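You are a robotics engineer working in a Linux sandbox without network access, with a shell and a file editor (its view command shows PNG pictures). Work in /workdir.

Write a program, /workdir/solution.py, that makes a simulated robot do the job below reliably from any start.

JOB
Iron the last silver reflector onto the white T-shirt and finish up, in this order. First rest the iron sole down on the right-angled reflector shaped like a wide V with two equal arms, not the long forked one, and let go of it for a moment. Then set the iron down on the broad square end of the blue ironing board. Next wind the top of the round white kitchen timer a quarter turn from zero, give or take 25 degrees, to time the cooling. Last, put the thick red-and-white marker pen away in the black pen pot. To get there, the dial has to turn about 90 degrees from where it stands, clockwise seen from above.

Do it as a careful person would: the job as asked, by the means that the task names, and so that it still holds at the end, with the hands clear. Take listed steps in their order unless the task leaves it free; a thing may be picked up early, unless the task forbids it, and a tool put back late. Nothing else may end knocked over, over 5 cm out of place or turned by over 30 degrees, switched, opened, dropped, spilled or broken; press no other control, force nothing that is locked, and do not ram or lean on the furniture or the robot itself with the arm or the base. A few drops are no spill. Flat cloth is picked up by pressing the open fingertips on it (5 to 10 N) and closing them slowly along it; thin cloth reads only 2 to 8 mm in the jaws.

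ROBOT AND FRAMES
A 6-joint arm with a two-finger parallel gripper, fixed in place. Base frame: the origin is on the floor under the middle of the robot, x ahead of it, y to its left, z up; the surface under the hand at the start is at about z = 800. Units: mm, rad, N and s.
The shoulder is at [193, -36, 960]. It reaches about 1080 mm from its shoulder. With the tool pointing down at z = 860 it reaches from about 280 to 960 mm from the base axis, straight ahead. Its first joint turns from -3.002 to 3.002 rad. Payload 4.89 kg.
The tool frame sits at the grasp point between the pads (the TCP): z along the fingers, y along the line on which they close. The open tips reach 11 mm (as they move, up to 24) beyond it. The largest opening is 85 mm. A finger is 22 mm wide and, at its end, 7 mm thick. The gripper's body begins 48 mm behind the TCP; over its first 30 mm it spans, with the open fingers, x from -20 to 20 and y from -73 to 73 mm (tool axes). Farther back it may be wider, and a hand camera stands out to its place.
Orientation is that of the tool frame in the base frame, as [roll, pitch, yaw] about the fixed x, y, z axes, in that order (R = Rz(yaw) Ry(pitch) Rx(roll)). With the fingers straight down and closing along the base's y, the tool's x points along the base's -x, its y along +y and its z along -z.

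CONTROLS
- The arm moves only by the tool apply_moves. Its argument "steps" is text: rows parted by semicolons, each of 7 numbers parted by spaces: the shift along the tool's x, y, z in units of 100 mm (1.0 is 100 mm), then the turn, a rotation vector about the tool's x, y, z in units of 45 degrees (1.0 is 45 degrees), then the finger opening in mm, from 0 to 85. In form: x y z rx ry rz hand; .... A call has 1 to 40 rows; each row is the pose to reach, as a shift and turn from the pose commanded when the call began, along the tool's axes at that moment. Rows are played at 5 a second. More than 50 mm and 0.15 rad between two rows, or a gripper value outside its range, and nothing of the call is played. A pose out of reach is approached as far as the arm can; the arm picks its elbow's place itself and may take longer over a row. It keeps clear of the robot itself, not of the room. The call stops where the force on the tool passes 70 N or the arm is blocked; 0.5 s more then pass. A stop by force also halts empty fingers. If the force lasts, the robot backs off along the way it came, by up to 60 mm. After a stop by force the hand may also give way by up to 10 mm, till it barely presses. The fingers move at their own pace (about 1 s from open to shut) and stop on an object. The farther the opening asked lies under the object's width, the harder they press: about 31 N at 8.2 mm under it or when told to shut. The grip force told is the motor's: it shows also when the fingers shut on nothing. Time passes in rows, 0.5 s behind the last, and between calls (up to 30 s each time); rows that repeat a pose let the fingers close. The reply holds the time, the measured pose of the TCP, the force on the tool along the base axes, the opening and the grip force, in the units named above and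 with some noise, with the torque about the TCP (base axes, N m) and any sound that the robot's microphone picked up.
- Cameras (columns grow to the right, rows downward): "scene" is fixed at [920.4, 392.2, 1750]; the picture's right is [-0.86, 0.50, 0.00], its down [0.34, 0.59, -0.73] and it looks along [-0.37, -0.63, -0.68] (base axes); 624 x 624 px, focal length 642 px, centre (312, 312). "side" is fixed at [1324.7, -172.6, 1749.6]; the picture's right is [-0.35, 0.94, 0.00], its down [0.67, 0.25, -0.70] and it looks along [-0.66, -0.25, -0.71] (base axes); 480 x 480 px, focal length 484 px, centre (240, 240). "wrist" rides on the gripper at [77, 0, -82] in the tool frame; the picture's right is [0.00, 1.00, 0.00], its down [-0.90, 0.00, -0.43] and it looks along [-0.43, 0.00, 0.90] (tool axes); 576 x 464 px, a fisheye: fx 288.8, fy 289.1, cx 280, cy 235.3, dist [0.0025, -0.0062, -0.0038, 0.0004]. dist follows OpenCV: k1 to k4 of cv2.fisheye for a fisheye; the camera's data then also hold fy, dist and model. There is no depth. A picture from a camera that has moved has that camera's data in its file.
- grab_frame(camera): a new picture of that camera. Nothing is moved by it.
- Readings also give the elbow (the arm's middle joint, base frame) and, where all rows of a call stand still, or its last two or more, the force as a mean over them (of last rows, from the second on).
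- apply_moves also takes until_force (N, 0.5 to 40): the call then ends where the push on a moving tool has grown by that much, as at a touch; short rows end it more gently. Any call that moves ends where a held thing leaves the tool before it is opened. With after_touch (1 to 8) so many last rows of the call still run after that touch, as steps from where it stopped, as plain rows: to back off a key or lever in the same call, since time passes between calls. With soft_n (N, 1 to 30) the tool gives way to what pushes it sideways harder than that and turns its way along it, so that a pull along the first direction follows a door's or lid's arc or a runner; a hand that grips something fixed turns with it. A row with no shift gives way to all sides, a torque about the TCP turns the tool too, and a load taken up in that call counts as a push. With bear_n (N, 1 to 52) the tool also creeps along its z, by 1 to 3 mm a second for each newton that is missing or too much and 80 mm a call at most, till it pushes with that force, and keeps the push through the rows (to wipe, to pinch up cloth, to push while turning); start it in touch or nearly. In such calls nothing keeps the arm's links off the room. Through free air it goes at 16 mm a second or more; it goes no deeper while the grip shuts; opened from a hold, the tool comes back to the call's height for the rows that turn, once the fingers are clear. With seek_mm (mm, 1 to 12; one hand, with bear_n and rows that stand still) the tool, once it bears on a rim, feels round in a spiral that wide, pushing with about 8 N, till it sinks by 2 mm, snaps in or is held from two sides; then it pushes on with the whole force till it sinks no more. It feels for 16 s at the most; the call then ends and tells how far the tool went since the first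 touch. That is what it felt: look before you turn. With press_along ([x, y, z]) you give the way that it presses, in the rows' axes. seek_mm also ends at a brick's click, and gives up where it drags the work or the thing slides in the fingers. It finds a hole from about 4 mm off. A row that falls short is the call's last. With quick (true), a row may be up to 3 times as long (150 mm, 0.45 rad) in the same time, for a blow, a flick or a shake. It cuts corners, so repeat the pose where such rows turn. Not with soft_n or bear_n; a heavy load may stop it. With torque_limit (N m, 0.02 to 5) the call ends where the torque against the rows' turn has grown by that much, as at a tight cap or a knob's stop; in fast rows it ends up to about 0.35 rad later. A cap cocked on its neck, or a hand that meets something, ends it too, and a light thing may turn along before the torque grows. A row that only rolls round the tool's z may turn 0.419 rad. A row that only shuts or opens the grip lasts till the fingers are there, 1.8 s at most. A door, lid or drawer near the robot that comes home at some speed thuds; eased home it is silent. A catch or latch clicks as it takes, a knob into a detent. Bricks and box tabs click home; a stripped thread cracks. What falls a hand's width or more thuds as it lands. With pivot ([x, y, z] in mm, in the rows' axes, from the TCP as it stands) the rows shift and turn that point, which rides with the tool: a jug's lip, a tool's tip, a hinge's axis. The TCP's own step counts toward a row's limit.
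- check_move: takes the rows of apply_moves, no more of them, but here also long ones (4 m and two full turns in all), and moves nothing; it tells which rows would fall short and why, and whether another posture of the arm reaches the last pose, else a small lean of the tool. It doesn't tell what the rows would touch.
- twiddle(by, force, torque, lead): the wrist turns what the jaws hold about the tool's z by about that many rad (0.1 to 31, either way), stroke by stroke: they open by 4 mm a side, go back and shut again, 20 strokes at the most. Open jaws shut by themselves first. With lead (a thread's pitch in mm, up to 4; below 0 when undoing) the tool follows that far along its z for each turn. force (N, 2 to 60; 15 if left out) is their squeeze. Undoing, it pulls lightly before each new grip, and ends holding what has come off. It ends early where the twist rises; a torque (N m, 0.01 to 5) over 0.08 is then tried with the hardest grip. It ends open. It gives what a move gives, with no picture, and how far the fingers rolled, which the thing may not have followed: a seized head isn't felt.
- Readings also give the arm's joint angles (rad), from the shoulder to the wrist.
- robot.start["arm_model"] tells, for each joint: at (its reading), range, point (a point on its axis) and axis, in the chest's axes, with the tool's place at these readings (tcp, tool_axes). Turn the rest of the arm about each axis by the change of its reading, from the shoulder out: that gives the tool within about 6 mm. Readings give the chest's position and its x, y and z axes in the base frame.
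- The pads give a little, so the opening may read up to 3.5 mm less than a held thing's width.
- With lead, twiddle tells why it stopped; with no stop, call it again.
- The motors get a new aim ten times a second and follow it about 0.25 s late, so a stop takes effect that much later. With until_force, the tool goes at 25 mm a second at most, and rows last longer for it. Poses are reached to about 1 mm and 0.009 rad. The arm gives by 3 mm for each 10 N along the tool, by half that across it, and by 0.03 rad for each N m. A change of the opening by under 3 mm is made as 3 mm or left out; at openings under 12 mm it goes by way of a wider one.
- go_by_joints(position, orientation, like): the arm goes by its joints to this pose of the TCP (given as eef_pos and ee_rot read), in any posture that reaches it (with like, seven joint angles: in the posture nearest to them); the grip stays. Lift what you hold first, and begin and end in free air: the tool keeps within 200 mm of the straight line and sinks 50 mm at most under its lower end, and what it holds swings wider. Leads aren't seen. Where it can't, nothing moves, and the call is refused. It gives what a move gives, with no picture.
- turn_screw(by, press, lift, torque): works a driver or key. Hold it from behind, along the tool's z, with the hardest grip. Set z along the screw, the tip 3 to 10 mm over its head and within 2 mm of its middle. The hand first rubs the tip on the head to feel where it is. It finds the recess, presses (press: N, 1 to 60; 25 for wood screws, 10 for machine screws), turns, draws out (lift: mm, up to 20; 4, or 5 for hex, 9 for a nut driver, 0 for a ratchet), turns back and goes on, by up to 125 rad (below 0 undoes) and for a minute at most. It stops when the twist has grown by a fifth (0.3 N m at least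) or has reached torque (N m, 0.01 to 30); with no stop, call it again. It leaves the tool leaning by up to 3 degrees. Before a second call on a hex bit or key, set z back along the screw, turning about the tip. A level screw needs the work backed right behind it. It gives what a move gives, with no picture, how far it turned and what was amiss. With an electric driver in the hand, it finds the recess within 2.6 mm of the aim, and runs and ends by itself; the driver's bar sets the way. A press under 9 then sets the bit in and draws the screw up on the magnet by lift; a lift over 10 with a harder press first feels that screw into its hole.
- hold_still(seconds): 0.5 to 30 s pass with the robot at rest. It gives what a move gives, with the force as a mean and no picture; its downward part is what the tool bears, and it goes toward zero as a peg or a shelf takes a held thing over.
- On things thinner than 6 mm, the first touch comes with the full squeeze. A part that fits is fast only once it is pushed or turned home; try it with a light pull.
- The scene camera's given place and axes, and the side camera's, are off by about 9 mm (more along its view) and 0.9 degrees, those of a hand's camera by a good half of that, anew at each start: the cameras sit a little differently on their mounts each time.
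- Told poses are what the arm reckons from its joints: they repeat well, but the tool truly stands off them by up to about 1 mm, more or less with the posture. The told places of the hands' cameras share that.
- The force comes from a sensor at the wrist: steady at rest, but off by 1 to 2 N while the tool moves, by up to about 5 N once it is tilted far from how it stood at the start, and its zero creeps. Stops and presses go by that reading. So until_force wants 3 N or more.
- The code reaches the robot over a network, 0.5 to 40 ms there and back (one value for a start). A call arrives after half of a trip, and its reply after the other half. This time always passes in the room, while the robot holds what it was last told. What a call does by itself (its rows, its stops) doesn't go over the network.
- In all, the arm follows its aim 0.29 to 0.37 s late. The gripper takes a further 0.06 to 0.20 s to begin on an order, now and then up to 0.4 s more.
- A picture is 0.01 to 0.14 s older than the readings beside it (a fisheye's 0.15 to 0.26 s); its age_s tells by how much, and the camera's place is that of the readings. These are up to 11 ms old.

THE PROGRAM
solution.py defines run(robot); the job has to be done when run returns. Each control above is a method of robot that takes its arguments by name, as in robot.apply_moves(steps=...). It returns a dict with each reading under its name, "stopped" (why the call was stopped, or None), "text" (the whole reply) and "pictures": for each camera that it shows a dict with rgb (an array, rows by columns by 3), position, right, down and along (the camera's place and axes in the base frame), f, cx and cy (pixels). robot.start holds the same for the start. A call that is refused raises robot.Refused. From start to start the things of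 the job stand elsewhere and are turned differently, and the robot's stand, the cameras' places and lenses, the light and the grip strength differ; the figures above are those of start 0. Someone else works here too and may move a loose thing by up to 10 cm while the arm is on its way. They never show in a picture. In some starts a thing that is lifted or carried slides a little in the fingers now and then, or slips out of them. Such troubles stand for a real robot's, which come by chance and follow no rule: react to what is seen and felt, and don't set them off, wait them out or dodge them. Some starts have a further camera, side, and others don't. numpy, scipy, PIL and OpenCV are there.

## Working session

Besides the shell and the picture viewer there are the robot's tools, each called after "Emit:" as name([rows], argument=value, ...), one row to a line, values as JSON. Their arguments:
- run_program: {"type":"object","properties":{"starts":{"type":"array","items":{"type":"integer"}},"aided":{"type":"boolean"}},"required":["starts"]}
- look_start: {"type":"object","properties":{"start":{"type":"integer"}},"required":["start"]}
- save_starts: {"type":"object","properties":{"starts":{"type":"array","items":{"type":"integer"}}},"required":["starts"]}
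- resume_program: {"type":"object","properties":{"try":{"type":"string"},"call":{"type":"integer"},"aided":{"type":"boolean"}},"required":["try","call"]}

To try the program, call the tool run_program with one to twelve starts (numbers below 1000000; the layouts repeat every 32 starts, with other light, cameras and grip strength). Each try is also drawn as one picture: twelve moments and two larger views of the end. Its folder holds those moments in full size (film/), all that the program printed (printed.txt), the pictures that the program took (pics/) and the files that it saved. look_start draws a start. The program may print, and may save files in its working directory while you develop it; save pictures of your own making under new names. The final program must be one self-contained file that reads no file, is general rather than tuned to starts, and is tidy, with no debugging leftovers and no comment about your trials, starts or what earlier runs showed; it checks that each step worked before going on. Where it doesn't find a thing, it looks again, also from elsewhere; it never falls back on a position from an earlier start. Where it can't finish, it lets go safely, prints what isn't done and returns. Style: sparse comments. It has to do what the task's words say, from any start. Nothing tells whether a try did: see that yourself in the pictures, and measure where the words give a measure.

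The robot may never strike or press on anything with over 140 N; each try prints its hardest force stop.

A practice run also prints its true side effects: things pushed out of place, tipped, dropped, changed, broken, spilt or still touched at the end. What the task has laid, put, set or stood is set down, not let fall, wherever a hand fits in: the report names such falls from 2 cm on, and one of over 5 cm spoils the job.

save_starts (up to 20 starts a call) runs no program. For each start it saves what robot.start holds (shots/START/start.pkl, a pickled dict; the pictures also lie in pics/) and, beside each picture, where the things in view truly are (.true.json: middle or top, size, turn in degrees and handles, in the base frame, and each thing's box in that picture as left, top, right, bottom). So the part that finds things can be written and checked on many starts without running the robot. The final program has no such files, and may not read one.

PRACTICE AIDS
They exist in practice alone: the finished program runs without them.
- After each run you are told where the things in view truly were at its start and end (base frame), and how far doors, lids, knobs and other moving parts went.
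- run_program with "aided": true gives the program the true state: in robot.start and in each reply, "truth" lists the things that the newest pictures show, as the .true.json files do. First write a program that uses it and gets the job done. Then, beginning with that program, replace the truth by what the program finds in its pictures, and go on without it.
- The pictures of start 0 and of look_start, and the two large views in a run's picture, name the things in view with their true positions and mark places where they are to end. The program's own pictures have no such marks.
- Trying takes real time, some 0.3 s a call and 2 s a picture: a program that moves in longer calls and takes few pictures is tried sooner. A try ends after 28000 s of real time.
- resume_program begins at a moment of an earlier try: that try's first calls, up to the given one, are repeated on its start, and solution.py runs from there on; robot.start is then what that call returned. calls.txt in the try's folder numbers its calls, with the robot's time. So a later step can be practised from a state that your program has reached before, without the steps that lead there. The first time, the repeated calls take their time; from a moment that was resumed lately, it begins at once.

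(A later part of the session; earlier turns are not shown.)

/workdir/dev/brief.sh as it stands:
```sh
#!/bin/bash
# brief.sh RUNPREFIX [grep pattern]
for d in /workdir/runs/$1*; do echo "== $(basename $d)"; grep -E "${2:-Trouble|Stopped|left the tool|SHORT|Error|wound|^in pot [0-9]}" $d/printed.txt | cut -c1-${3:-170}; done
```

```bash
cd /workdir && sed -n 1,330p src/e_job.py
```

```text
# ---------------------------------------------------------------- the job

BULK = {IRON: (115, 150), TIMER: (33, 62), POT: (42, 100)}
IRON_WEIGHT = 12
WINDING = np.radians(100)  # the dial runs back while the marker is put away
MARKER_LENGTH = 135

Plan = namedtuple("Plan", "cost poses")


class Job:
    def __init__(self, robot):
        self.robot = robot
        self.hand = Hand(robot)
        self.arm = self.hand.arm
        self.board, self.views = None, []
        self.known, self.seen = {}, set()
        self.held = self.marker_grasp = self.rested = None
        self.bad_grasps = []
        self.wound = 0.0

    def obstacles(self, but=None):
        found = [(self.known[thing].pos, *BULK[thing]) for thing in BULK if thing in self.known and thing is not but]
        if self.marker_grasp and not self.held:
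            found.append((self.known[POT].pos, 55, 140))
        return found

    def on_board(self, x, y):
        return self.board.pos + spin(UP, self.board.yaw) @ (x, y, 0)

    def begin(self, plans, what):
        """Goes to the first pose of the first plan that the arm can follow, and returns its poses."""
        for plan in islice(plans, 60):
            route = self.hand.route(*plan.poses[0], self.obstacles())
            if route and self.hand.allows(route + plan.poses):
                #D if what != 'a place to look from': print('plan', what, round(plan.cost, 1), getattr(plan.cost, 'what', ''))
                self.hand.move(route, rest=2)
                return plan.poses
            #D print('refused', what, bool(route), self.arm.joints(*plan.poses[0]))
        raise Failed(f"the arm cannot reach {what}")

    def check_grip(self):
        if self.hand.opening < 13:
            raise Failed(f"the {self.held.name} slipped out")

    def let_go(self):
        hand = self.hand
        if self.held:
            self.known[self.held] = Spot(0, hand.pos, 0)
        self.held, hand.load = None, []
        hand.jaws(np.clip(hand.opening + 18, 45, 85))
        hand.play(straight((hand.pos, hand.rot), (hand.pos - 70 * hand.rot[:, 2], hand.rot), step=15))
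        hand.width = 85

    def recover(self):
        """Frees the hand after a mishap, setting down whatever it still holds."""
        hand = self.hand
        if self.held is MARKER and hand.opening > 13:
            pos, rot = self.marker_grasp
            if hand.play(hand.route(pos + 30 * UP, rot, self.obstacles()) or []):
                hand.feel(above(hand.pos, 20), 5)
        elif self.held is IRON and hand.opening > 13:
            self.lower_iron()
        if self.held or hand.width < 85 or hand.pos[2] < TOP + 70:
            self.let_go()
        if IRON in self.known:
            self.known[IRON] = self.known[IRON]._replace(score=0)

    def attempt(self, step, tries=8):
        for left in reversed(range(tries)):
            try:
                return step()
            except (Failed, self.robot.Refused) as trouble:
                print(f"Trouble: {trouble}.")
                self.recover()
                if isinstance(trouble, Lost) or not left:
                    raise

    # ---- looking

    def viewpoints(self, target, distance, way, turns):
        inward = bearing(self.arm.root - target)
        for extra in (0, 60, 120, 200):
            plans = []
            for turn, pitch, roll in product(turns, np.linspace(-0.45, 0.9, 10), (-0.4, -0.2, 0, 0.2, 0.4)):
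                rot = hand_down(inward + turn, pitch, roll)
                sight = rot @ unit((-0.3, 0, 0.95))
                pos = target - (distance + extra) * sight - rot @ CAMERA
                q = self.arm.joints(pos, rot)
                if q is not None and q[2] < 2.55 and pos[2] > TOP + 130:
                    cost = 6 * (1 - sight @ way) + 0.3 * roll ** 2 + 0.1 * np.abs(q - self.hand.q).max()
                    plans.append((cost, q, (pos, rot)))
            clear = (Plan(cost, [pose]) for cost, q, pose in by_cost(plans)
                     if self.arm.clearance(q, self.hand.width, self.obstacles(), self.hand.load) > 25)
            yield from islice(clear, 0, 45, 3)

    def look_at(self, target, distance=270, aslant=(0, 0, 0), turns=np.radians(range(0, 360, 30))):
        """A picture of target from overhead, or aslant, as nearly as the arm allows."""
        self.begin(self.viewpoints(target, distance, unit(aslant - UP), turns), "a place to look from")
        return self.hand.view()

    def room_views(self):
        cameras = [camera for camera in self.robot.start["pictures"] if camera != "wrist"]
        return [View(self.robot.grab_frame(camera=camera)["pictures"][camera]) for camera in cameras]

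    def find_board(self):
        views = self.room_views()
        for angle in (-0.6, 0, -1.2, 0.6, 1.2):
            self.board = best(BOARD.search(views, self.arm.root + (450, 0, 0), 1000))
            if self.board.score > BOARD.sure:
                return
            views.append(self.look_at(above(self.arm.root + 650 * heading(angle), 0), 480))
        raise Lost("the ironing board was not found")

    def survey(self, turn=0.7):
        """Pictures of the table and the board from all along them."""
        near = np.sign((self.arm.root - self.board.pos) @ heading(self.board.yaw + np.pi / 2))
        places = ((-30, 380), (-200, 120), (-450, 380), (-750, 330), (-800, 60))
        return [self.look_at(self.on_board(x, near * y), 420, turns=[-turn * (-1) ** k])
                for k, (x, y) in enumerate(places)]

    def look_round(self):
        self.find_board()
        #D dbg('board0', self.board)
        self.views = self.survey()
        middle = self.on_board(-400, 0)
        self.hand.mount = mount_error(self.views, (2 * middle + self.arm.root) / 3)
        for view in self.views:
            view.remount(self.hand.mount)
        self.board = best(BOARD.search(self.views, middle, 300) + [BOARD.refine(self.views, self.board)])
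        #D dbg('board', self.board)
        for thing in BULK:
            hint = best(self.hints(thing))
            #D dbg('hint', hint, thing)
            if hint.score > 0.8 * thing.sure:
                self.known[thing] = hint

    def hints(self, thing):
        groups = [self.views] + ([] if thing is POT else [[view] for view in self.views])
        spots = [spot for group in groups for spot in thing.search(group, self.on_board(-450, 0), 800)]
        return [spot for spot in best_first(spots, 80) if 200 < apart(spot.pos, self.arm.root) < 1150]

    def inspect(self, thing, place):
        """A close look at a place, and others from aside as long as the thing is in doubt."""
        for slant, angle in ((0, 0), (0.1, 0), (0.3, 1.4), (0.3, -1.4)):
            aslant = slant * heading(bearing(place - self.arm.root) + angle)
            spot = best(thing.search([self.look_at(above(place, thing.height), aslant=aslant)], place, 190))
            #D dbg('inspect', spot, thing)
            if spot.score > thing.sure and apart(spot.pos, place) < 60:
                return spot
            if spot.score < 0.6 * thing.sure:
                break
            if spot.score > 0.85 * thing.sure:
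                place = spot.pos
        return None

    def places_to_try(self, thing):
        if thing in self.known:
            yield self.known[thing].pos
        if thing not in self.seen:
            yield from (hint.pos for hint in self.hints(thing)[:1])
        for turn in (-0.7, 1.5):
            self.views = self.survey(turn) + self.room_views()
            yield from (hint.pos for hint in self.hints(thing)[:3])

    def locate(self, thing):
        """Where a close look finds the thing now."""
        for place in self.places_to_try(thing):
            spot = self.inspect(thing, place)
            if spot:
                self.known[thing] = spot
                self.seen.add(thing)
                return spot
        raise Lost(f"the {thing.name} was not found")

    def confirm(self, thing):
        """A last look just before the hand closes in; returns the small correction to the thing's place."""
        view, last = self.hand.view(), self.known[thing]
        spot = best(thing.search([view], last.pos, 130) + [thing.refine([view], last)])
        #D dbg('confirm', spot, thing)
        turned = thing is not TIMER and abs(wrap(spot.yaw - last.yaw)) > 0.08
        if spot.score < 0.8 * thing.sure or apart(spot.pos, last.pos) > 10 or turned:
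            raise Failed(f"the {thing.name} is no longer where it was")
        return spot.pos - last.pos

    # ---- the iron

    def iron_plans(self, iron, goal, leeway):
        """Grasps of the handle, the least slanted first, with ways to goal that keep the cord behind the iron."""
        handle = above(iron.pos - 22 * heading(iron.yaw), 111)
        lifted = handle + 42 * UP + 15 * heading(bearing(self.arm.root - handle))
        inward = heading(bearing(self.arm.root - goal))
        askew = wrap(iron.yaw - bearing(inward))
        options = []
        for back, pitch, roll in product((0, 1), range(-15, 41, 5), range(-30, 31, 3)):
            rot = hand_down(iron.yaw + back * np.pi, *np.radians([pitch, roll]))
            grasp = [(handle - 70 * rot[:, 2], rot), (handle, rot), (lifted, rot)]
            if (back or pitch <= 25) and self.arm.reaches(*grasp):
                slant = abs(roll) / 6 + (roll / 12) ** 2 + (pitch / (22 if back and pitch > 0 else 14)) ** 2
                slant += 3 * sum(rot[:, 2] @ tried > 0.97 for tried in self.bad_grasps)
                for end, shift in product(np.radians(range(-180, 181, 10)), np.linspace(0, leeway, 4)):
                    cost = slant + 2.5 * np.sin(end) ** 2 + 0.8 * abs(end) + 0.3 * abs(end - askew) + (shift / 16) ** 2
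                    #D cost = Cost(cost, (back, pitch, roll, round(np.degrees(end)), round(np.degrees(end - askew)), int(shift)))
                    options.append((cost, grasp, end - askew, shift))
        for cost, grasp, turn, shift in by_cost(options):
            rot = grasp[0][1]
            over, end = above(goal + shift * inward - 17 * heading(iron.yaw + turn), 153), spin(UP, turn) @ rot
            if self.arm.reaches((over, end), (over - 50 * UP, end), (over - 40 * UP - 70 * end[:, 2], end)):
                way = paced(lambda s: (lifted + s * (over - lifted), spin(UP, s * turn) @ rot), 28, 0.09)
                if self.arm.reaches(*grasp, *way):
                    yield Plan(cost, grasp + way)

    def carry_iron(self, goal, leeway):
        hand = self.hand
        _, (handle, rot), lifted, *way = self.begin(self.iron_plans(self.known[IRON], goal, leeway), "the iron")
        handle = handle + self.confirm(IRON)
        roll = abs(rot[2, 1])
        hand.width = 46 + 22 * roll
        hand.line(handle - 30 * rot[:, 2], step=8)
        if hand.feel(handle, 25, step=5):
            self.bad_grasps.append(rot[:, 2])
            raise Failed("something is in the way of the iron's handle")
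        hand.line(handle)
        #D hand.say('at handle'); dbg('confirm', IRON.refine([hand.view()], self.known[IRON]), IRON)
        hand.jaws(0)
        #D hand.say('gripped roll %.2f' % roll)
        if not 26 < hand.opening < (34.5 + 10 * roll if len(self.bad_grasps) < 2 else 42):
            self.bad_grasps.append(rot[:, 2])
            #D dbg_truth(self, 'iron')
            raise Failed("the fingers missed the iron's handle or caught its cord")
        self.held = IRON
        hand.line(*lifted, step=8, rest=2)
        #D hand.say('lifted')
        self.check_grip()
        hand.move(way, rest=2)
        #D hand.say('over'); dbg_truth(self, 'iron')
        self.check_grip()
        self.lower_iron()
        #D hand.say('down')
        self.check_grip()
        self.let_go()
        self.bad_grasps = []

    def lower_iron(self):
        """Down until the board bears all of its weight."""
        hand = self.hand
        unloaded = hand.force[2] + IRON_WEIGHT
        hand.feel(above(hand.pos, 104), 8)
        for _ in range(8):
            if hand.force[2] > unloaded or hand.opening < 20 or hand.pos[2] < TOP + 106:
                break
            hand.play([(hand.pos - 2.5 * UP, hand.rot)] * 3)

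    def move_iron(self, goal, leeway):
        if not self.known[IRON].score:
            self.locate(IRON)
        self.carry_iron(goal, leeway)
        self.robot.hold_still(seconds=1.5)
        if apart(self.locate(IRON).pos, goal) > leeway + 22:
            raise Failed("the iron does not stand where it should")

    def press_reflector(self):
        if CHEVRON not in self.seen:
            self.locate(CHEVRON)
        if IRON not in self.seen:
            self.locate(IRON)
        self.move_iron(self.known[CHEVRON].pos, 6)
        self.rested = self.known[IRON].pos

    def park_iron(self):
        if self.rested is None:
            self.press_reflector()
        self.move_iron(self.on_board(8, 0), 30)
        if apart(self.locate(CHEVRON).pos, self.rested) > 40:
            self.rested = None
            raise Failed("the reflector was not under the iron")

    # ---- the timer

    def pointer_bearing(self, first):
        """Which way the red mark on the timer's base faces, or None if no side shows it."""
        timer = self.known[TIMER]
        onward = -1 if self.hand.q[5] < 0 else 1
        for side in first + onward * np.radians([0, 80, 160, -120, -60]):
            poses = [(above(timer.pos + 35 * heading(side), height), hand_down(side, pitch))
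                     for height, pitch in ((132, -0.45), (120, -0.2), (110, 0), (100, 0.2))]
            routes = (self.hand.route(*pose, self.obstacles()) for pose in poses if self.arm.reaches(pose)
                      and self.arm.clearance(self.arm.joints(*pose), 85, self.obstacles()) > 15)
            route = next((route for route in routes if route and self.hand.allows(route)), None)
            if route is None:
                continue
            self.hand.move(route, rest=2)
            view = self.hand.view()
            seen = TIMER.refine([view], timer)
            #D dbg('side', seen, TIMER)
            if seen.score < 0.4 or apart(seen.pos, timer.pos) > 20:
                raise Failed("the timer is no longer where it was")
            middle = seen.pos - heading(side) * ((seen.pos - timer.pos) @ heading(side))
            angles = side + np.radians(np.arange(-60, 61))
            wall = [[above(middle + 31 * heading(angle), z) for angle in angles] for z in range(22, 33)]
            red = view.sample(np.array(wall), "red")[0].mean(axis=0)
            #D print('pointer', round(np.degrees(side)), red.max().round(2), red.argmax() - 60)
            if red.max() > 0.08 and max(red[0], red[-1]) < red.max() / 2:
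                return np.average(angles, weights=red * (red > red.max() / 2))
        return None

    def grip_dial(self, sweep):
        hand = self.hand
        grip = above(self.known[TIMER].pos, 59)
        plans = []
        for yaw in np.radians(range(0, 360, 10)):
            poses = [(grip + 70 * UP, hand_down(yaw))]
            poses += [(grip - 5 * UP, hand_down(yaw + turn)) for turn in np.linspace(0, sweep + 0.05, 7)]
            if self.arm.reaches(*poses):
                joints = [self.arm.joints(*pose) for pose in poses]
                gap = min(self.arm.clearance(q, 85, self.obstacles(but=TIMER)) for q in joints)
                plans.append(Plan(max(30 - gap, 0) + abs(joints[0][5] - hand.q[5]), poses))
        rot = self.begin(by_cost(plans), "the timer")[0][1]
        grip += self.confirm(TIMER) / 2
        self.known[TIMER] = Spot(0, above(grip, TIMER.height), 0)
        if hand.feel(grip, 6, step=5):
            raise Failed("something is in the way of the timer")
        # A first squeeze across the later one centres the timer under the hand.
        self.squeeze_dial(55)
        hand.jaws(82)
        hand.line(grip, spin(UP, sweep) @ rot)
        self.squeeze_dial(45)
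        #D hand.say('gripped'); dbg_show('dial', 'kitchen timer')
```

```bash
cd /workdir && sed -n 331,800p src/e_job.py
```

```text
    def squeeze_dial(self, width):
        self.hand.jaws(width)
        if not 57 < self.hand.opening < 68:
            raise Failed("the fingers missed the timer")

    def turn_dial(self, angle):
        hand = self.hand
        self.grip_dial(max(angle, 1.5))
        # Bearing down keeps the loose base from turning along.
        push, rest = min(0.65 * hand.squeeze, 23), hand.force[2]
        for _ in range(3):
            depth = min(0.3 * (push - hand.force[2] + rest), hand.pos[2] - TOP - 53)
            if depth > 0.3:
                hand.line(hand.pos - depth * UP, step=2, rest=2)
        #D hand.say('pressed')
        start = hand.pos, hand.rot
        hand.play(straight(start, (hand.pos - angle * UP, spin(UP, -angle) @ hand.rot), turn=0.08))
        self.wound += wrap(bearing(start[1][:, 0]) - bearing(hand.rot[:, 0]))
        #D hand.say('turned')
        hand.line(hand.pos + 0.3 * max(hand.force[2] - rest, 0) * UP)
        hand.jaws(85)
        hand.line(above(hand.pos, 130), step=20)

    def wind_timer(self):
        self.locate(TIMER)
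        before = self.pointer_bearing(bearing(self.hand.rot[:, 0]))
        for _ in range(4):
            if self.wound > WINDING - np.radians(14):
                return
            self.turn_dial(WINDING - self.wound)
            after = None if before is None else self.pointer_bearing(before)
            if after is not None:
                self.wound -= wrap(before - after)
            #D print('wound', np.degrees(self.wound).round(1), before is not None, after is not None); dbg_show('dial', 'kitchen timer')
            before = after
        raise Failed("the timer's base turns along")

    # ---- the marker

    def marker_plans(self, marker):
        """Slanted grasps near one end, from which a swing of the hand stands the marker up."""
        plans = []
        for yaw, pitch in product(marker.yaw + np.array([0, np.pi]), np.radians([45, 38, 52, 30, 22])):
            pos = above(marker.pos - (44 + 23 * np.sin(pitch) - 11 * np.cos(pitch)) * heading(yaw),
                        23.3 * np.cos(pitch) + 11 * np.sin(pitch))
            poses = [(pos + lift * UP, hand_down(yaw, pitch)) for lift in (60, 0, -8, 100)]
            if self.arm.reaches(*poses):
                q = self.arm.joints(*poses[1])
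                gap = self.arm.clearance(q, 40, self.obstacles())
                cost = max(25 - gap, 0) + 20 * max(q[2] - 2.4, 0) + 10 * abs(pitch - np.pi / 4) + 0.3 * abs(q[5])
                #D cost = Cost(cost, (round(np.degrees(pitch)), round(gap), q))
                plans.append(Plan(cost, poses))
        return by_cost(plans)

    def pick_marker(self):
        """Returns the marker's far end in the tool frame."""
        hand = self.hand
        marker = self.locate(MARKER)
        pos, rot = self.begin(self.marker_plans(marker), "the marker")[1]
        nudge = self.confirm(MARKER)
        hand.width = 40
        hand.line(pos + nudge + 28 * UP, step=15, rest=2)
        if not hand.feel(pos + nudge - 8 * UP, 4, step=2) or hand.pos[2] > pos[2] + 8:
            raise Failed("the fingers did not get down beside the marker")
        hand.line(hand.pos + 1.5 * UP)
        hand.jaws(0)
        #D hand.say('gripped')
        if not 13 < hand.opening < 26:
            raise Failed("the fingers missed the marker")
        tip = (marker.pos + nudge + MARKER_LENGTH / 2 * heading(bearing(rot[:, 0])) - hand.pos) @ rot
        self.held, self.marker_grasp, hand.load = MARKER, (hand.pos, rot), [(*tip, 10)]
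        hand.line(hand.pos + 40 * UP, step=12)
        #D hand.say('lifted')
        return tip

    def pot_plans(self, pot, tip):
        pitch = np.arcsin(self.marker_grasp[1][2, 0]) - np.pi / 2
        plans = []
        for yaw, lean in product(np.radians(range(0, 360, 15)), (0, 0.2)):
            rot = hand_down(yaw, pitch + lean)
            foot = pot.pos + 50 * lean * heading(yaw)
            poses = [(above(foot, height) - rot @ tip, rot) for height in (130, 30, -6)]
            if self.arm.reaches(*poses, (poses[2][0] - 70 * rot[:, 2], rot)):
                q = self.arm.joints(*poses[2])
                gap = self.arm.clearance(q, 45, self.obstacles(but=POT))
                cost = max(40 - gap, 0) + 20 * max(q[2] - 2.3, 0) + 5 * lean + np.abs(q - self.hand.q).max()
                #D cost = Cost(cost, (lean, round(gap), q))
                plans.append(Plan(cost, poses))
        return by_cost(plans)

    def marker_in_pot(self):
        """Whether two views agree on a red end standing out of the pot."""
        pot = self.locate(POT)
        first = self.hand.view()
        away = unit(pot.pos - first.origin) + 0.6 * heading(bearing(pot.pos - self.on_board(-400, 0)))
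        second = self.look_at(pot.pos, aslant=away * (1, 1, 0))
        grid = np.vstack([level_grid(above(pot.pos, z), 60, 2) for z in (115, 123, 131, 139)])
        red = np.minimum(first.sample(grid, "red")[0], second.sample(grid, "red")[0])
        #D print('in pot', (red > 0.1).sum(), apart(first.origin, second.origin).round())
        return (red > 0.1).sum() > 30

    def pot_stands(self, pot, within):
        self.check_grip()
        seen = best(POT.search([self.hand.view()], pot.pos, 130))
        #D self.hand.say('at pot'); dbg('confirm', seen, POT); dbg_show('laundry marker')
        return seen.score > 0.8 * POT.sure and apart(seen.pos, pot.pos) < within

    def lower_into_pot(self, pot, tip):
        """True once the marker stands on the floor of the pot."""
        hand = self.hand
        self.check_grip()
        over, inside, bottom = (pos for pos, _ in self.begin(self.pot_plans(pot, tip), "the pen pot"))
        if not self.pot_stands(pot, 12):
            return False
        if not hand.feel(inside, 4, step=5):
            hand.feel(bottom, 3, step=1.5)
        if self.pot_stands(pot, 20) and hand.pos[2] < inside[2] + 10:
            return True
        hand.line(over, step=20)
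        return False

    def stow_marker(self):
        if self.marker_grasp and self.marker_in_pot():
            return
        pot = self.known[POT] if POT in self.seen else self.locate(POT)
        tip = self.pick_marker()
        if not any(self.lower_into_pot(self.locate(POT) if again else pot, tip) for again in range(3)):
            raise Failed("the marker did not go into the pen pot")
        self.let_go()
        if not self.marker_in_pot():
            raise Failed("the marker is not in the pen pot")


def run(robot):
    job = Job(robot)
    #D dbg_init(job)
    steps = [("look round", job.look_round),
             ("rest the iron on the V reflector", job.press_reflector),
             ("set the iron down on the square end of the board", job.park_iron),
             ("wind the timer", job.wind_timer),
             ("put the marker in the pen pot", job.stow_marker)]
    for done, (_, step) in enumerate(steps):
        try:
            job.attempt(step)
        except (Failed, robot.Refused) as trouble:
            print(f"Stopped: {trouble}. Not done:", "; ".join(name for name, _ in steps[done:]))
            break
    else:
        print("All done.")
    #D dbg_end(job)
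```

Emit:
run_program(starts=[1,7,9,10,11,12,13,15], aided=true)

```text
start 1: the program ran to its end; ended at 427 s after 232 calls; force stops 0; side effects: none; picture: runs/015_start1/film.png
truly, at the start (base frame, mm): iron middle [1035.0, -225.0, 872.0], turned 10.0 degrees; chevron reflector middle [520.0, -633.0, 803.0], its own corners [[528.0, -588.0, 804.0], [474.0, -641.0, 805.0], [545.0, -659.0, 802.0], [545.0, -659.0, 802.0]], 100% lying open; ironing board square end top [389.0, -841.0, 800.0], turned -135.0 degrees; dial middle [556.0, -248.0, 848.0], turned to 0.0 degrees (shut 0.0, open 355.0); laundry marker middle [612.0, 57.0, 809.0], turned 84.0 degrees; pen pot middle [206.0, -304.0, 849.0], turned -129.0 degrees
truly, at the end (base frame, mm): iron middle [372.0, -829.0, 872.0], turned 90.0 degrees; chevron reflector middle [520.0, -633.0, 802.0], its own corners [[527.0, -587.0, 803.0], [474.0, -641.0, 802.0], [545.0, -659.0, 802.0], [545.0, -659.0, 802.0]], 100% lying open; ironing board square end top [389.0, -841.0, 800.0], turned -135.0 degrees; dial middle [556.0, -249.0, 848.0], turned to 93.1 degrees (shut 0.0, open 355.0); laundry marker middle [204.0, -308.0, 872.0], turned 177.0 degrees; pen pot middle [206.0, -304.0, 849.0], turned -129.0 degrees; kitchen timer middle [556.0, -249.0, 817.0], turned 73.0 degrees
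truly, parts that move: dial turns from 0 (shut) to 355 (open) degrees: 0 at the start, 0 to 99.8 on the way, 93.1 at the end; iron heat dial turns from 0 (shut) to 270 (open) degrees: 200 at the start, 200 to 200 on the way, 200 at the end; iron power slider slides from 0 (shut) to 13 (open) mm: 13 at the start, 13 to 13 on the way, 13 at the end; linen spray bottle trigger turns from 0 (shut) to 20 (open) degrees: -0 at the start, -0 to -0 on the way, -0 at the end

start 7: the program ran to its end; ended at 267 s after 146 calls; force stops 0; side effects: none; picture: runs/015_start7/film.png
truly, at the start (base frame, mm): iron middle [997.0, -239.0, 872.0], turned 8.0 degrees; chevron reflector middle [379.0, -775.0, 803.0], its own corners [[386.0, -729.0, 804.0], [333.0, -782.0, 805.0], [404.0, -800.0, 802.0], [404.0, -800.0, 802.0]], 100% lying open; ironing board square end top [248.0, -983.0, 800.0], turned -135.0 degrees; dial middle [182.0, -388.0, 848.0], turned to 0.0 degrees (shut 0.0, open 355.0); laundry marker middle [372.0, -296.0, 809.0], turned 155.0 degrees; pen pot middle [253.0, -547.0, 849.0], turned -120.0 degrees
truly, at the end (base frame, mm): iron middle [233.0, -964.0, 872.0], turned 80.0 degrees; chevron reflector middle [379.0, -774.0, 802.0], its own corners [[386.0, -729.0, 802.0], [333.0, -782.0, 802.0], [404.0, -800.0, 802.0], [404.0, -800.0, 802.0]], 100% lying open; ironing board square end top [248.0, -983.0, 800.0], turned -135.0 degrees; dial middle [184.0, -390.0, 848.0], turned to 93.1 degrees (shut 0.0, open 355.0); laundry marker middle [245.0, -553.0, 872.0], turned -109.0 degrees; pen pot middle [253.0, -547.0, 849.0], turned -120.0 degrees; kitchen timer middle [184.0, -390.0, 817.0], turned -109.0 degrees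; drop-shaped reflector middle [522.0, -650.0, 802.0], its own corners [[530.0, -635.0, 802.0], [492.0, -649.0, 802.0], [526.0, -667.0, 802.0], [552.0, -649.0, 802.0]], 100% lying open; wavy reflector middle [527.0, -683.0, 802.0], its own corners [[565.0, -654.0, 802.0], [481.0, -714.0, 802.0], [486.0, -716.0, 802.0], [566.0, -687.0, 802.0]], 100% lying open; forked reflector middle [539.0, -754.0, 802.0], its own corners [[521.0, -711.0, 802.0], [521.0, -711.0, 802.0], [535.0, -812.0, 802.0], [576.0, -706.0, 802.0]], 100% lying open; t-shirt middle [539.0, -724.0, 779.0], its own corners [[600.0, -363.0, 803.0], [187.0, -791.0, 803.0], [503.0, -1005.0, 597.0], [818.0, -687.0, 597.0]], 72% lying open; iron heat dial middle [229.0, -985.0, 868.0], turned to 200.0 degrees (shut 0.0, open 270.0)
truly, parts that move: dial turns from 0 (shut) to 355 (open) degrees: 0 at the start, 0 to 99.9 on the way, 93.1 at the end; iron heat dial turns from 0 (shut) to 270 (open) degrees: 200 at the start, 200 to 200 on the way, 200 at the end; iron power slider slides from 0 (shut) to 13 (open) mm: 13 at the start, 13 to 13 on the way, 13 at the end

start 9: the program ran to its end; ended at 416 s after 231 calls; force stops 0; side effects: none; picture: runs/015_start9/film.png
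truly, at the start (base frame, mm): iron middle [1049.0, -238.0, 872.0], turned 19.0 degrees; chevron reflector middle [520.0, -633.0, 803.0], its own corners [[528.0, -588.0, 804.0], [474.0, -641.0, 805.0], [545.0, -659.0, 802.0], [545.0, -659.0, 802.0]], 100% lying open; ironing board square end top [389.0, -841.0, 800.0], turned -135.0 degrees; dial middle [315.0, -268.0, 848.0], turned to 0.0 degrees (shut 0.0, open 355.0); laundry marker middle [500.0, -281.0, 809.0], turned -108.0 degrees; pen pot middle [368.0, -383.0, 849.0], turned -30.0 degrees; reflector strip middle [834.0, -42.0, 800.0], its own corners [[879.0, 13.0, 800.0], [773.0, -79.0, 800.0], [790.0, -98.0, 800.0], [896.0, -6.0, 800.0]], 100% lying open
truly, at the end (base frame, mm): iron middle [374.0, -835.0, 872.0], turned 120.0 degrees; chevron reflector middle [520.0, -633.0, 802.0], its own corners [[528.0, -588.0, 803.0], [474.0, -641.0, 802.0], [545.0, -659.0, 802.0], [545.0, -659.0, 802.0]], 100% lying open; ironing board square end top [389.0, -841.0, 800.0], turned -135.0 degrees; dial middle [315.0, -270.0, 848.0], turned to 92.7 degrees (shut 0.0, open 355.0); laundry marker middle [367.0, -380.0, 871.0], turned 55.0 degrees; pen pot middle [368.0, -383.0, 849.0], turned -30.0 degrees; kitchen timer middle [315.0, -270.0, 817.0], turned 170.0 degrees; drop-shaped reflector middle [663.0, -509.0, 802.0], its own corners [[671.0, -494.0, 802.0], [633.0, -507.0, 802.0], [667.0, -525.0, 802.0], [693.0, -508.0, 802.0]], 100% lying open; wavy reflector middle [669.0, -542.0, 802.0], its own corners [[706.0, -513.0, 802.0], [622.0, -572.0, 802.0], [628.0, -575.0, 802.0], [707.0, -546.0, 802.0]], 100% lying open; forked reflector middle [680.0, -613.0, 802.0], its own corners [[663.0, -570.0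, 802.0], [663.0, -570.0, 802.0], [676.0, -671.0, 802.0], [717.0, -564.0, 802.0]], 100% lying open; iron power slider middle [345.0, -786.0, 927.0], slid to 13.0 (shut 0.0, open 13.0); t-shirt middle [680.0, -583.0, 779.0], its own corners [[742.0, -221.0, 803.0], [329.0, -649.0, 803.0], [643.0, -863.0, 597.0], [959.0, -547.0, 598.0]], 72% lying open
truly, parts that move: dial turns from 0 (shut) to 355 (open) degrees: 0 at the start, 0 to 99.7 on the way, 92.7 at the end; iron heat dial turns from 0 (shut) to 270 (open) degrees: 200 at the start, 200 to 200 on the way, 200 at the end; iron power slider slides from 0 (shut) to 13 (open) mm: 13 at the start, 13 to 13 on the way, 13 at the end

start 10: the program ran to its end; ended at 280 s after 147 calls; force stops 0; side effects: none; picture: runs/015_start10/film.png
truly, at the start (base frame, mm): iron middle [879.0, -340.0, 872.0], turned -39.0 degrees; chevron reflector middle [520.0, -704.0, 803.0], its own corners [[528.0, -658.0, 804.0], [475.0, -711.0, 804.0], [546.0, -729.0, 802.0], [546.0, -729.0, 802.0]], 100% lying open; ironing board square end top [389.0, -912.0, 800.0], turned -135.0 degrees; dial middle [375.0, -320.0, 848.0], turned to 0.0 degrees (shut 0.0, open 355.0); laundry marker middle [547.0, -90.0, 809.0], turned 119.0 degrees; pen pot middle [67.0, -674.0, 849.0], turned 82.0 degrees; kitchen timer middle [375.0, -320.0, 817.0], turned -17.0 degrees
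truly, at the end (base frame, mm): iron middle [382.0, -900.0, 872.0], turned 87.0 degrees; chevron reflector middle [520.0, -704.0, 802.0], its own corners [[528.0, -658.0, 802.0], [474.0, -712.0, 802.0], [546.0, -729.0, 802.0], [546.0, -729.0, 802.0]], 100% lying open; ironing board square end top [389.0, -912.0, 800.0], turned -135.0 degrees; dial middle [378.0, -320.0, 848.0], turned to 92.8 degrees (shut 0.0, open 355.0); laundry marker middle [65.0, -675.0, 872.0], turned 148.0 degrees; pen pot middle [67.0, -674.0, 849.0], turned 82.0 degrees; iron heat dial middle [381.0, -921.0, 868.0], turned to 200.0 degrees (shut 0.0, open 270.0); pencil middle [-113.0, -919.0, 804.0], turned -126.0 degrees; ruler middle [-170.0, -891.0, 801.0], turned -139.0 degrees
truly, parts that move: dial turns from 0 (shut) to 355 (open) degrees: 0 at the start, 0 to 100 on the way, 92.8 at the end; iron heat dial turns from 0 (shut) to 270 (open) degrees: 200 at the start, 200 to 200 on the way, 200 at the end; iron power slider slides from 0 (shut) to 13 (open) mm: 13 at the start, 13 to 13 on the way, 13 at the end

start 11: the program ran to its end; ended at 230 s after 131 calls; force stops 0; side effects: none; picture: runs/015_start11/film.png
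truly, at the start (base frame, mm): iron middle [1010.0, -224.0, 872.0], turned -131.0 degrees; chevron reflector middle [520.0, -704.0, 803.0], its own corners [[528.0, -658.0, 804.0], [475.0, -711.0, 805.0], [546.0, -729.0, 802.0], [546.0, -729.0, 802.0]], 100% lying open; ironing board square end top [389.0, -912.0, 800.0], turned -135.0 degrees; dial middle [428.0, -459.0, 848.0], turned to 0.0 degrees (shut 0.0, open 355.0); laundry marker middle [420.0, -163.0, 809.0], turned 0.0 degrees; pen pot middle [248.0, -534.0, 849.0], turned 112.0 degrees; kitchen timer middle [428.0, -459.0, 817.0], turned 49.0 degrees
truly, at the end (base frame, mm): iron middle [367.0, -897.0, 872.0], turned 109.0 degrees; chevron reflector middle [520.0, -704.0, 802.0], its own corners [[528.0, -658.0, 804.0], [474.0, -711.0, 802.0], [546.0, -729.0, 802.0], [546.0, -729.0, 802.0]], 100% lying open; ironing board square end top [389.0, -912.0, 800.0], turned -135.0 degrees; dial middle [428.0, -458.0, 848.0], turned to 89.4 degrees (shut 0.0, open 355.0); laundry marker middle [266.0, -533.0, 871.0], turned -27.0 degrees; pen pot middle [249.0, -534.0, 849.0], turned 112.0 degrees; kitchen timer middle [428.0, -458.0, 817.0], turned 44.0 degrees; iron power slider middle [349.0, -843.0, 927.0], slid to 13.0 (shut 0.0, open 13.0); iron heat dial middle [374.0, -917.0, 868.0], turned to 200.0 degrees (shut 0.0, open 270.0); drop-shaped reflector middle [664.0, -579.0, 802.0], its own corners [[671.0, -564.0, 802.0], [633.0, -578.0, 802.0], [667.0, -596.0, 802.0], [693.0, -579.0, 802.0]], 100% lying open; wavy reflector middle [669.0, -612.0, 802.0], its own corners [[706.0, -583.0, 802.0], [622.0, -643.0, 802.0], [628.0, -645.0, 802.0], [707.0, -616.0, 802.0]], 100% lying open; forked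 reflector middle [681.0, -683.0, 802.0], its own corners [[663.0, -641.0, 802.0], [663.0, -641.0, 802.0], [677.0, -741.0, 802.0], [718.0, -635.0, 802.0]], 100% lying open; t-shirt middle [680.0, -654.0, 779.0], its own corners [[742.0, -292.0, 803.0], [329.0, -720.0, 803.0], [644.0, -934.0, 598.0], [959.0, -616.0, 597.0]], 72% lying open
truly, parts that move: dial turns from 0 (shut) to 355 (open) degrees: 0 at the start, 0 to 95.8 on the way, 89.4 at the end; iron power slider slides from 0 (shut) to 13 (open) mm: 13 at the start, 13 to 13 on the way, 13 at the end; iron heat dial turns from 0 (shut) to 270 (open) degrees: 200 at the start, 200 to 200 on the way, 200 at the end

start 12: the program ran to its end; ended at 332 s after 173 calls; force stops 0; side effects: none; picture: runs/015_start12/film.png
truly, at the start (base frame, mm): iron middle [888.0, -336.0, 873.0], turned 44.0 degrees; chevron reflector middle [520.0, -704.0, 803.0], its own corners [[528.0, -658.0, 804.0], [475.0, -711.0, 805.0], [546.0, -729.0, 802.0], [546.0, -729.0, 802.0]], 100% lying open; ironing board square end top [389.0, -912.0, 800.0], turned -135.0 degrees; dial middle [231.0, -356.0, 848.0], turned to 0.0 degrees (shut 0.0, open 355.0); laundry marker middle [542.0, -122.0, 809.0], turned 107.0 degrees; pen pot middle [196.0, -501.0, 849.0], turned 25.0 degrees; kitchen timer middle [231.0, -356.0, 817.0], turned -74.0 degrees
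truly, at the end (base frame, mm): iron middle [385.0, -898.0, 872.0], turned 110.0 degrees; chevron reflector middle [520.0, -704.0, 802.0], its own corners [[528.0, -658.0, 804.0], [474.0, -711.0, 802.0], [545.0, -729.0, 802.0], [545.0, -729.0, 802.0]], 100% lying open; ironing board square end top [389.0, -912.0, 800.0], turned -135.0 degrees; dial middle [236.0, -358.0, 848.0], turned to 85.4 degrees (shut 0.0, open 355.0); laundry marker middle [193.0, -501.0, 872.0], turned -119.0 degrees; pen pot middle [196.0, -501.0, 849.0], turned 25.0 degrees; kitchen timer middle [236.0, -358.0, 817.0], turned -80.0 degrees; iron power slider middle [365.0, -845.0, 927.0], slid to 13.0 (shut 0.0, open 13.0); iron heat dial middle [392.0, -918.0, 868.0], turned to 200.1 degrees (shut 0.0, open 270.0)
truly, parts that move: dial turns from 0 (shut) to 355 (open) degrees: 0 at the start, 0 to 94.4 on the way, 85.4 at the end; iron power slider slides from 0 (shut) to 13 (open) mm: 13 at the start, 13 to 13 on the way, 13 at the end; iron heat dial turns from 0 (shut) to 270 (open) degrees: 200 at the start, 200 to 200.1 on the way, 200.1 at the end

start 13: the program ran to its end; ended at 231 s after 123 calls; force stops 0; side effects: none; picture: runs/015_start13/film.png
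truly, at the start (base frame, mm): iron middle [907.0, 376.0, 872.0], turned -146.0 degrees; chevron reflector middle [815.0, -280.0, 803.0], its own corners [[789.0, -242.0, 804.0], [789.0, -318.0, 805.0], [851.0, -280.0, 802.0], [851.0, -280.0, 802.0]], 100% lying open; ironing board square end top [870.0, -520.0, 800.0], turned -90.0 degrees; dial middle [320.0, -214.0, 848.0], turned to 0.0 degrees (shut 0.0, open 355.0); laundry marker middle [465.0, 200.0, 809.0], turned -102.0 degrees; pen pot middle [338.0, -451.0, 849.0], turned -58.0 degrees; kitchen timer middle [320.0, -214.0, 817.0], turned -177.0 degrees
truly, at the end (base frame, mm): iron middle [854.0, -528.0, 872.0], turned 147.0 degrees; chevron reflector middle [815.0, -280.0, 802.0], its own corners [[788.0, -242.0, 803.0], [789.0, -318.0, 803.0], [851.0, -280.0, 802.0], [851.0, -280.0, 802.0]], 100% lying open; ironing board square end top [870.0, -520.0, 800.0], turned -90.0 degrees; dial middle [321.0, -217.0, 848.0], turned to 91.6 degrees (shut 0.0, open 355.0); laundry marker middle [337.0, -454.0, 872.0], turned -162.0 degrees; pen pot middle [338.0, -451.0, 849.0], turned -58.0 degrees; kitchen timer middle [321.0, -217.0, 817.0], turned -179.0 degrees
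truly, parts that move: dial turns from 0 (shut) to 355 (open) degrees: 0 at the start, 0 to 98.9 on the way, 91.6 at the end; iron power slider slides from 0 (shut) to 13 (open) mm: 13 at the start, 13 to 13 on the way, 13 at the end; iron heat dial turns from 0 (shut) to 270 (open) degrees: 200 at the start, 200 to 200 on the way, 200 at the end

start 15: the program ran to its end; ended at 281 s after 149 calls; force stops 0; side effects: none; picture: runs/015_start15/film.png
truly, at the start (base frame, mm): iron middle [728.0, 377.0, 872.0], turned -69.0 degrees; chevron reflector middle [715.0, -380.0, 803.0], its own corners [[689.0, -342.0, 804.0], [688.0, -418.0, 805.0], [751.0, -380.0, 802.0], [751.0, -380.0, 802.0]], 100% lying open; ironing board square end top [770.0, -620.0, 800.0], turned -90.0 degrees; dial middle [229.0, -203.0, 848.0], turned to 0.0 degrees (shut 0.0, open 355.0); laundry marker middle [439.0, -140.0, 809.0], turned -172.0 degrees; pen pot middle [249.0, -427.0, 849.0], turned 130.0 degrees; drop-shaped reflector middle [729.0, -191.0, 802.0], its own corners [[723.0, -175.0, 802.0], [707.0, -211.0, 802.0], [743.0, -200.0, 802.0], [749.0, -169.0, 802.0]], 100% lying open; wavy reflector middle [756.0, -210.0, 802.0], its own corners [[762.0, -164.0, 802.0], [745.0, -265.0, 802.0], [750.0, -263.0, 802.0], [786.0, -186.0, 802.0]], 100% lying open
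truly, at the end (base frame, mm): iron middle [757.0, -623.0, 872.0], turned 138.0 degrees; chevron reflector middle [715.0, -380.0, 802.0], its own corners [[688.0, -343.0, 802.0], [689.0, -418.0, 803.0], [751.0, -380.0, 802.0], [751.0, -380.0, 802.0]], 100% lying open; dial middle [227.0, -203.0, 848.0], turned to 91.3 degrees (shut 0.0, open 355.0); laundry marker middle [246.0, -429.0, 872.0], turned -149.0 degrees; pen pot middle [249.0, -427.0, 849.0], turned 130.0 degrees; kitchen timer middle [227.0, -203.0, 817.0], turned 81.0 degrees
truly, parts that move: dial turns from 0 (shut) to 355 (open) degrees: 0 at the start, 0 to 99.4 on the way, 91.3 at the end; iron power slider slides from 0 (shut) to 13 (open) mm: 13 at the start, 13 to 13 on the way, 13 at the end; iron heat dial turns from 0 (shut) to 270 (open) degrees: 200 at the start, 200 to 200 on the way, 200 at the end
```

```bash
cd /workdir && dev/brief.sh 015 'Trouble|Stopped|All done|^STOP.*left the tool|Error|wound|^in pot [0-9]|^plan the iron|refused|confirm iron' 130 | uniq -w 24 -c | cut -c5-
```

```text
  1 == 015_start1
  1 plan the iron 4.6 (0, 20, 0, -50, 66, 0)
  1 #25 confirm iron 0.85 [1034. -226.] 10 err [-1.1 -1.3] -0
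  1 #26 confirm iron 0.83 [1034. -227.] 10 err [-0.6 -1.9] 0
  1 Trouble: a move was cut short.
  1 plan the iron 2.8 (0, 15, -3, -20, 95, 2)
  1 #28 confirm iron 0.87 [1019. -225.] 11 err [-0.5 -0.8] 0
  1 #29 confirm iron 0.84 [1018. -225.] 11 err [-0.6 -1. ] 0
  1 plan the iron 0.2 (0, -5, 0, 0, 5, 0)
  1 #32 confirm iron 0.90 [ 518. -626.] 106 err [-0.8 -0.7] -0
  1 #33 confirm iron 0.86 [ 506. -628.] 105 err [-0.2 -0.7] -1
  1 Trouble: the fingers missed the iron's handle or caught its cord.
  1 plan the iron 1.5 (1, 20, 0, -20, -15, 0)
  1 #36 confirm iron 0.92 [ 505. -627.] 106 err [-2.   0.3] 0
  1 #37 confirm iron 0.75 [ 495. -633.] 108 err [ 0.2 -1.5] 1
  1 Trouble: the fingers missed the iron's handle or caught its cord.
  1 plan the iron 3.1 (0, -5, 0, 0, 4, 0)
  1 #40 confirm iron 0.91 [ 493. -631.] 107 err [-0.7 -1. ] 0
  1 #41 confirm iron 0.87 [ 484. -632.] 105 err [-0.4  0.6] -1
  1 Trouble: the fingers missed the iron's handle or caught its cord.
  1 plan the iron 3.2 (1, 35, 0, -20, -15, 0)
  1 #44 confirm iron 0.92 [ 481. -633.] 106 err [-1.8 -0.1] 0
  1 #45 confirm iron 0.76 [ 481. -632.] 107 err [-2.   1.3] 1
  1 wound 99.2 True True
  1 in pot 219 114.0
  1 All done.
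  1 == 015_start10
  1 plan the iron 1.3 (1, 0, 0, -20, 142, 0)
  1 #10 confirm iron 0.85 [ 881. -341.] -39 err [ 2.1 -0.8] -0
  1 #11 confirm iron 0.70 [ 882. -341.] -39 err [ 3.  -1.1] 0
  1 plan the iron 1.5 (1, 20, 0, -20, -11, 0)
  1 #14 confirm iron 0.92 [ 525. -699.] 101 err [-0.5  1.6] -0
  1 #15 confirm iron 0.20 [ 524. -697.] 103 err [-14.   -3.9] 5
  1 Trouble: the fingers missed the iron's handle or caught its cord.
  1 plan the iron 3.1 (1, 35, 0, -20, -9, 0)
  1 #18 confirm iron 0.93 [ 538. -692.] 98 err [-0.4  0.1] -0
  1 #19 confirm iron 0.69 [ 545. -691.] 96 err [-0.8  1.6] -0
  1 Trouble: the fingers missed the iron's handle or caught its cord.
  1 plan the iron 4.4 (1, 20, 0, -20, -4, 0)
  1 #22 confirm iron 0.93 [ 540. -695.] 93 err [0.3 1.4] -0
  1 #23 confirm iron 0.75 [ 541. -693.] 92 err [-0.   3.4] -1
  1 wound 99.7 True True
  1 in pot 185 129.0
  1 All done.
  1 == 015_start11
  1 plan the iron 4.3 (1, 35, -6, 0, -106, 0)
  1 #10 confirm iron 0.76 [1010. -223.] -131 err [-0.2  0.8] 0
  1 #11 confirm iron 0.70 [1010. -224.] -130 err [-0.4 -0.2] 1
  1 STOP t 64.0 [1009.8 -203.7  952.2] F [ 1.   1.3 -0.3] T [-0.14, 0.1, 0.02] open 0.0 6.6 stopped in row 7: the held thing left the 
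  1 Trouble: a move was cut short.
  1 plan the iron 3.9 (1, 25, -9, 0, -107, 0)
  1 #13 confirm iron 0.77 [1006. -219.] -130 err [-1.4 -0.3] 0
  1 #14 confirm iron 0.73 [1006. -220.] -128 err [-1.1 -1. ] 2
  1 plan the iron 1.3 (1, 20, 0, 0, -14, 10)
  1 #17 confirm iron 0.91 [ 515. -699.] 123 err [-1.2  0.8] -0
  1 #18 confirm iron 0.76 [ 514. -698.] 122 err [-1.8  2. ] -1
  1 wound 94.8 True True
  1 STOP t 217.4 [ 256.9 -521.9 1027.7] F [-0.7 -0.2  0.4] T [0.09, -0.12, 0.01] open 0.0 30.7 stopped in row 5: the held thing left t
  1 Trouble: the marker slipped out.
  1 in pot 343 131.0
  1 All done.
  1 == 015_start12
  1 plan the iron 1.0 (0, 0, -3, 0, 80, 0)
  1 #10 confirm iron 0.89 [ 888. -337.] 44 err [ 0.3 -1.3] -0
  1 #11 confirm iron 0.82 [ 887. -338.] 44 err [-0.9 -1.7] 0
  1 Trouble: the fingers missed the iron's handle or caught its cord.
  1 plan the iron 3.4 (1, 15, 9, -20, 60, 0)
  1 #14 confirm iron 0.73 [ 889. -333.] 43 err [1.6 1.8] -0
  1 #15 confirm iron 0.71 [ 890. -333.] 42 err [3.1 1.8] -1
  1 Trouble: the fingers missed the iron's handle or caught its cord.
  1 plan the iron 4.0 (0, 0, -3, 0, 80, 0)
  1 #18 confirm iron 0.88 [ 886. -336.] 43 err [ 0.1 -0.9] -0
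  1 #19 confirm iron 0.85 [ 885. -336.] 42 err [-0.9 -2.2] -1
  1 plan the iron 0.9 (1, 20, 0, 0, -13, 0)
  1 #22 confirm iron 0.90 [ 513. -699.] 123 err [-0.7  1.5] 0
  1 #23 confirm iron 0.70 [ 513. -698.] 123 err [-1.4  2.9] -0
  1 wound 93.2 True True
  1 Trouble: the fingers missed the marker.
  1 in pot 217 131.0
  1 All done.
  1 == 015_start13
  1 plan the iron 0.8 (1, 15, 0, 0, -55, 0)
  1 #10 confirm iron 0.84 [907. 374.] -146 err [ 0.  -2.3] 0
  1 #11 confirm iron 0.76 [906. 373.] -146 err [-0.9 -2.8] -0
  1 plan the iron 0.9 (1, 20, 0, 0, -13, 0)
  1 #14 confirm iron 0.93 [ 812. -279.] 160 err [-2.2 -0.5] -0
  1 #15 confirm iron 0.74 [ 810. -278.] 159 err [-3.7 -0.1] -1
  1 wound 97.9 True True
  1 in pot 71 123.0
  1 All done.
  1 == 015_start15
  1 plan the iron 0.7 (0, 0, 0, 0, -141, 0)
  1 #21 confirm iron 0.90 [727. 378.] -69 err [-0.7  1.2] -0
  1 #22 confirm iron 0.89 [727. 379.] -69 err [-1.4  1.8] -0
  1 plan the iron 0.5 (1, 15, 0, 0, -12, 0)
  1 #25 confirm iron 0.92 [ 711. -375.] 150 err [-2.  -0.1] 0
  1 #26 confirm iron 0.77 [ 710. -375.] 149 err [-3.5  0.4] -1
  1 wound 96.8 True True
  1 in pot 86 130.0
  1 All done.
  1 == 015_start7
  1 plan the iron 3.7 (0, 10, -6, -40, 65, 0)
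  1 #12 confirm iron 0.83 [ 996. -240.] 7 err [-0.5 -0.6] -1
  1 #13 confirm iron 0.82 [ 996. -240.] 7 err [-1.  -0.8] -1
  1 plan the iron 2.9 (1, 30, 0, -20, 7, 10)
  1 #16 confirm iron 0.91 [ 384. -770.] 73 err [-0.7  0.1] 0
  1 #17 confirm iron 0.71 [ 384. -769.] 73 err [-0.3  1.1] 0
  1 Trouble: the fingers missed the iron's handle or caught its cord.
  1 plan the iron 5.9 (1, 30, 0, -20, 9, 10)
  1 #20 confirm iron 0.90 [ 381. -770.] 72 err [-0.3  0.4] 1
  1 #21 confirm iron 0.69 [ 381. -768.] 72 err [-0.1  1.9] 1
  1 wound 101.2 True True
  1 Trouble: the marker is no longer where it was.
  1 in pot 166 129.0
  1 All done.
  1 == 015_start9
  1 plan the iron 6.5 (0, 20, -12, -30, 77, 0)
  1 #26 confirm iron 0.77 [1048. -237.] 18 err [-0.8  1.1] -1
  1 #27 confirm iron 0.82 [1048. -237.] 19 err [-0.8  0.5] -0
  1 Trouble: a move was cut short.
  1 plan the iron 4.9 (0, 15, -12, -10, 95, 2)
  1 #29 confirm iron 0.81 [1031. -237.] 20 err [-0.3  0.7] -1
  1 #30 confirm iron 0.83 [1030. -237.] 21 err [-0.5  0.5] -0
  1 plan the iron 0.5 (0, -10, 0, 0, -5, 0)
  1 #33 confirm iron 0.88 [ 519. -629.] 116 err [ 0.4 -1. ] -0
  1 #34 confirm iron 0.87 [ 509. -632.] 118 err [0.4 0.1] 1
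  1 Trouble: the fingers missed the iron's handle or caught its cord.
  1 plan the iron 3.5 (0, 5, 0, 160, 154, 0)
  1 #37 confirm iron 0.90 [ 508. -632.] 117 err [-0.  -0.2] -0
  1 #38 confirm iron 0.88 [ 498. -636.] 117 err [ 0.2 -1. ] 0
  1 Trouble: the fingers missed the iron's handle or caught its cord.
  1 plan the iron 3.5 (0, -10, 0, 0, -7, 0)
  1 #41 confirm iron 0.90 [ 499. -636.] 118 err [-0.2 -1.4] -0
  1 #42 confirm iron 0.86 [ 492. -641.] 119 err [ 0.5 -2.4] 1
  1 Trouble: the fingers missed the iron's handle or caught its cord.
  1 plan the iron 4.4 (0, -5, 15, 10, 2, 0)
  1 #45 confirm iron 0.89 [ 496. -640.] 119 err [-0.4 -1. ] 0
  1 #46 confirm iron 0.85 [ 496. -641.] 120 err [ 0.4 -2.5] 1
  1 wound 97.7 True True
  1 in pot 214 122.0
  1 All done.
```

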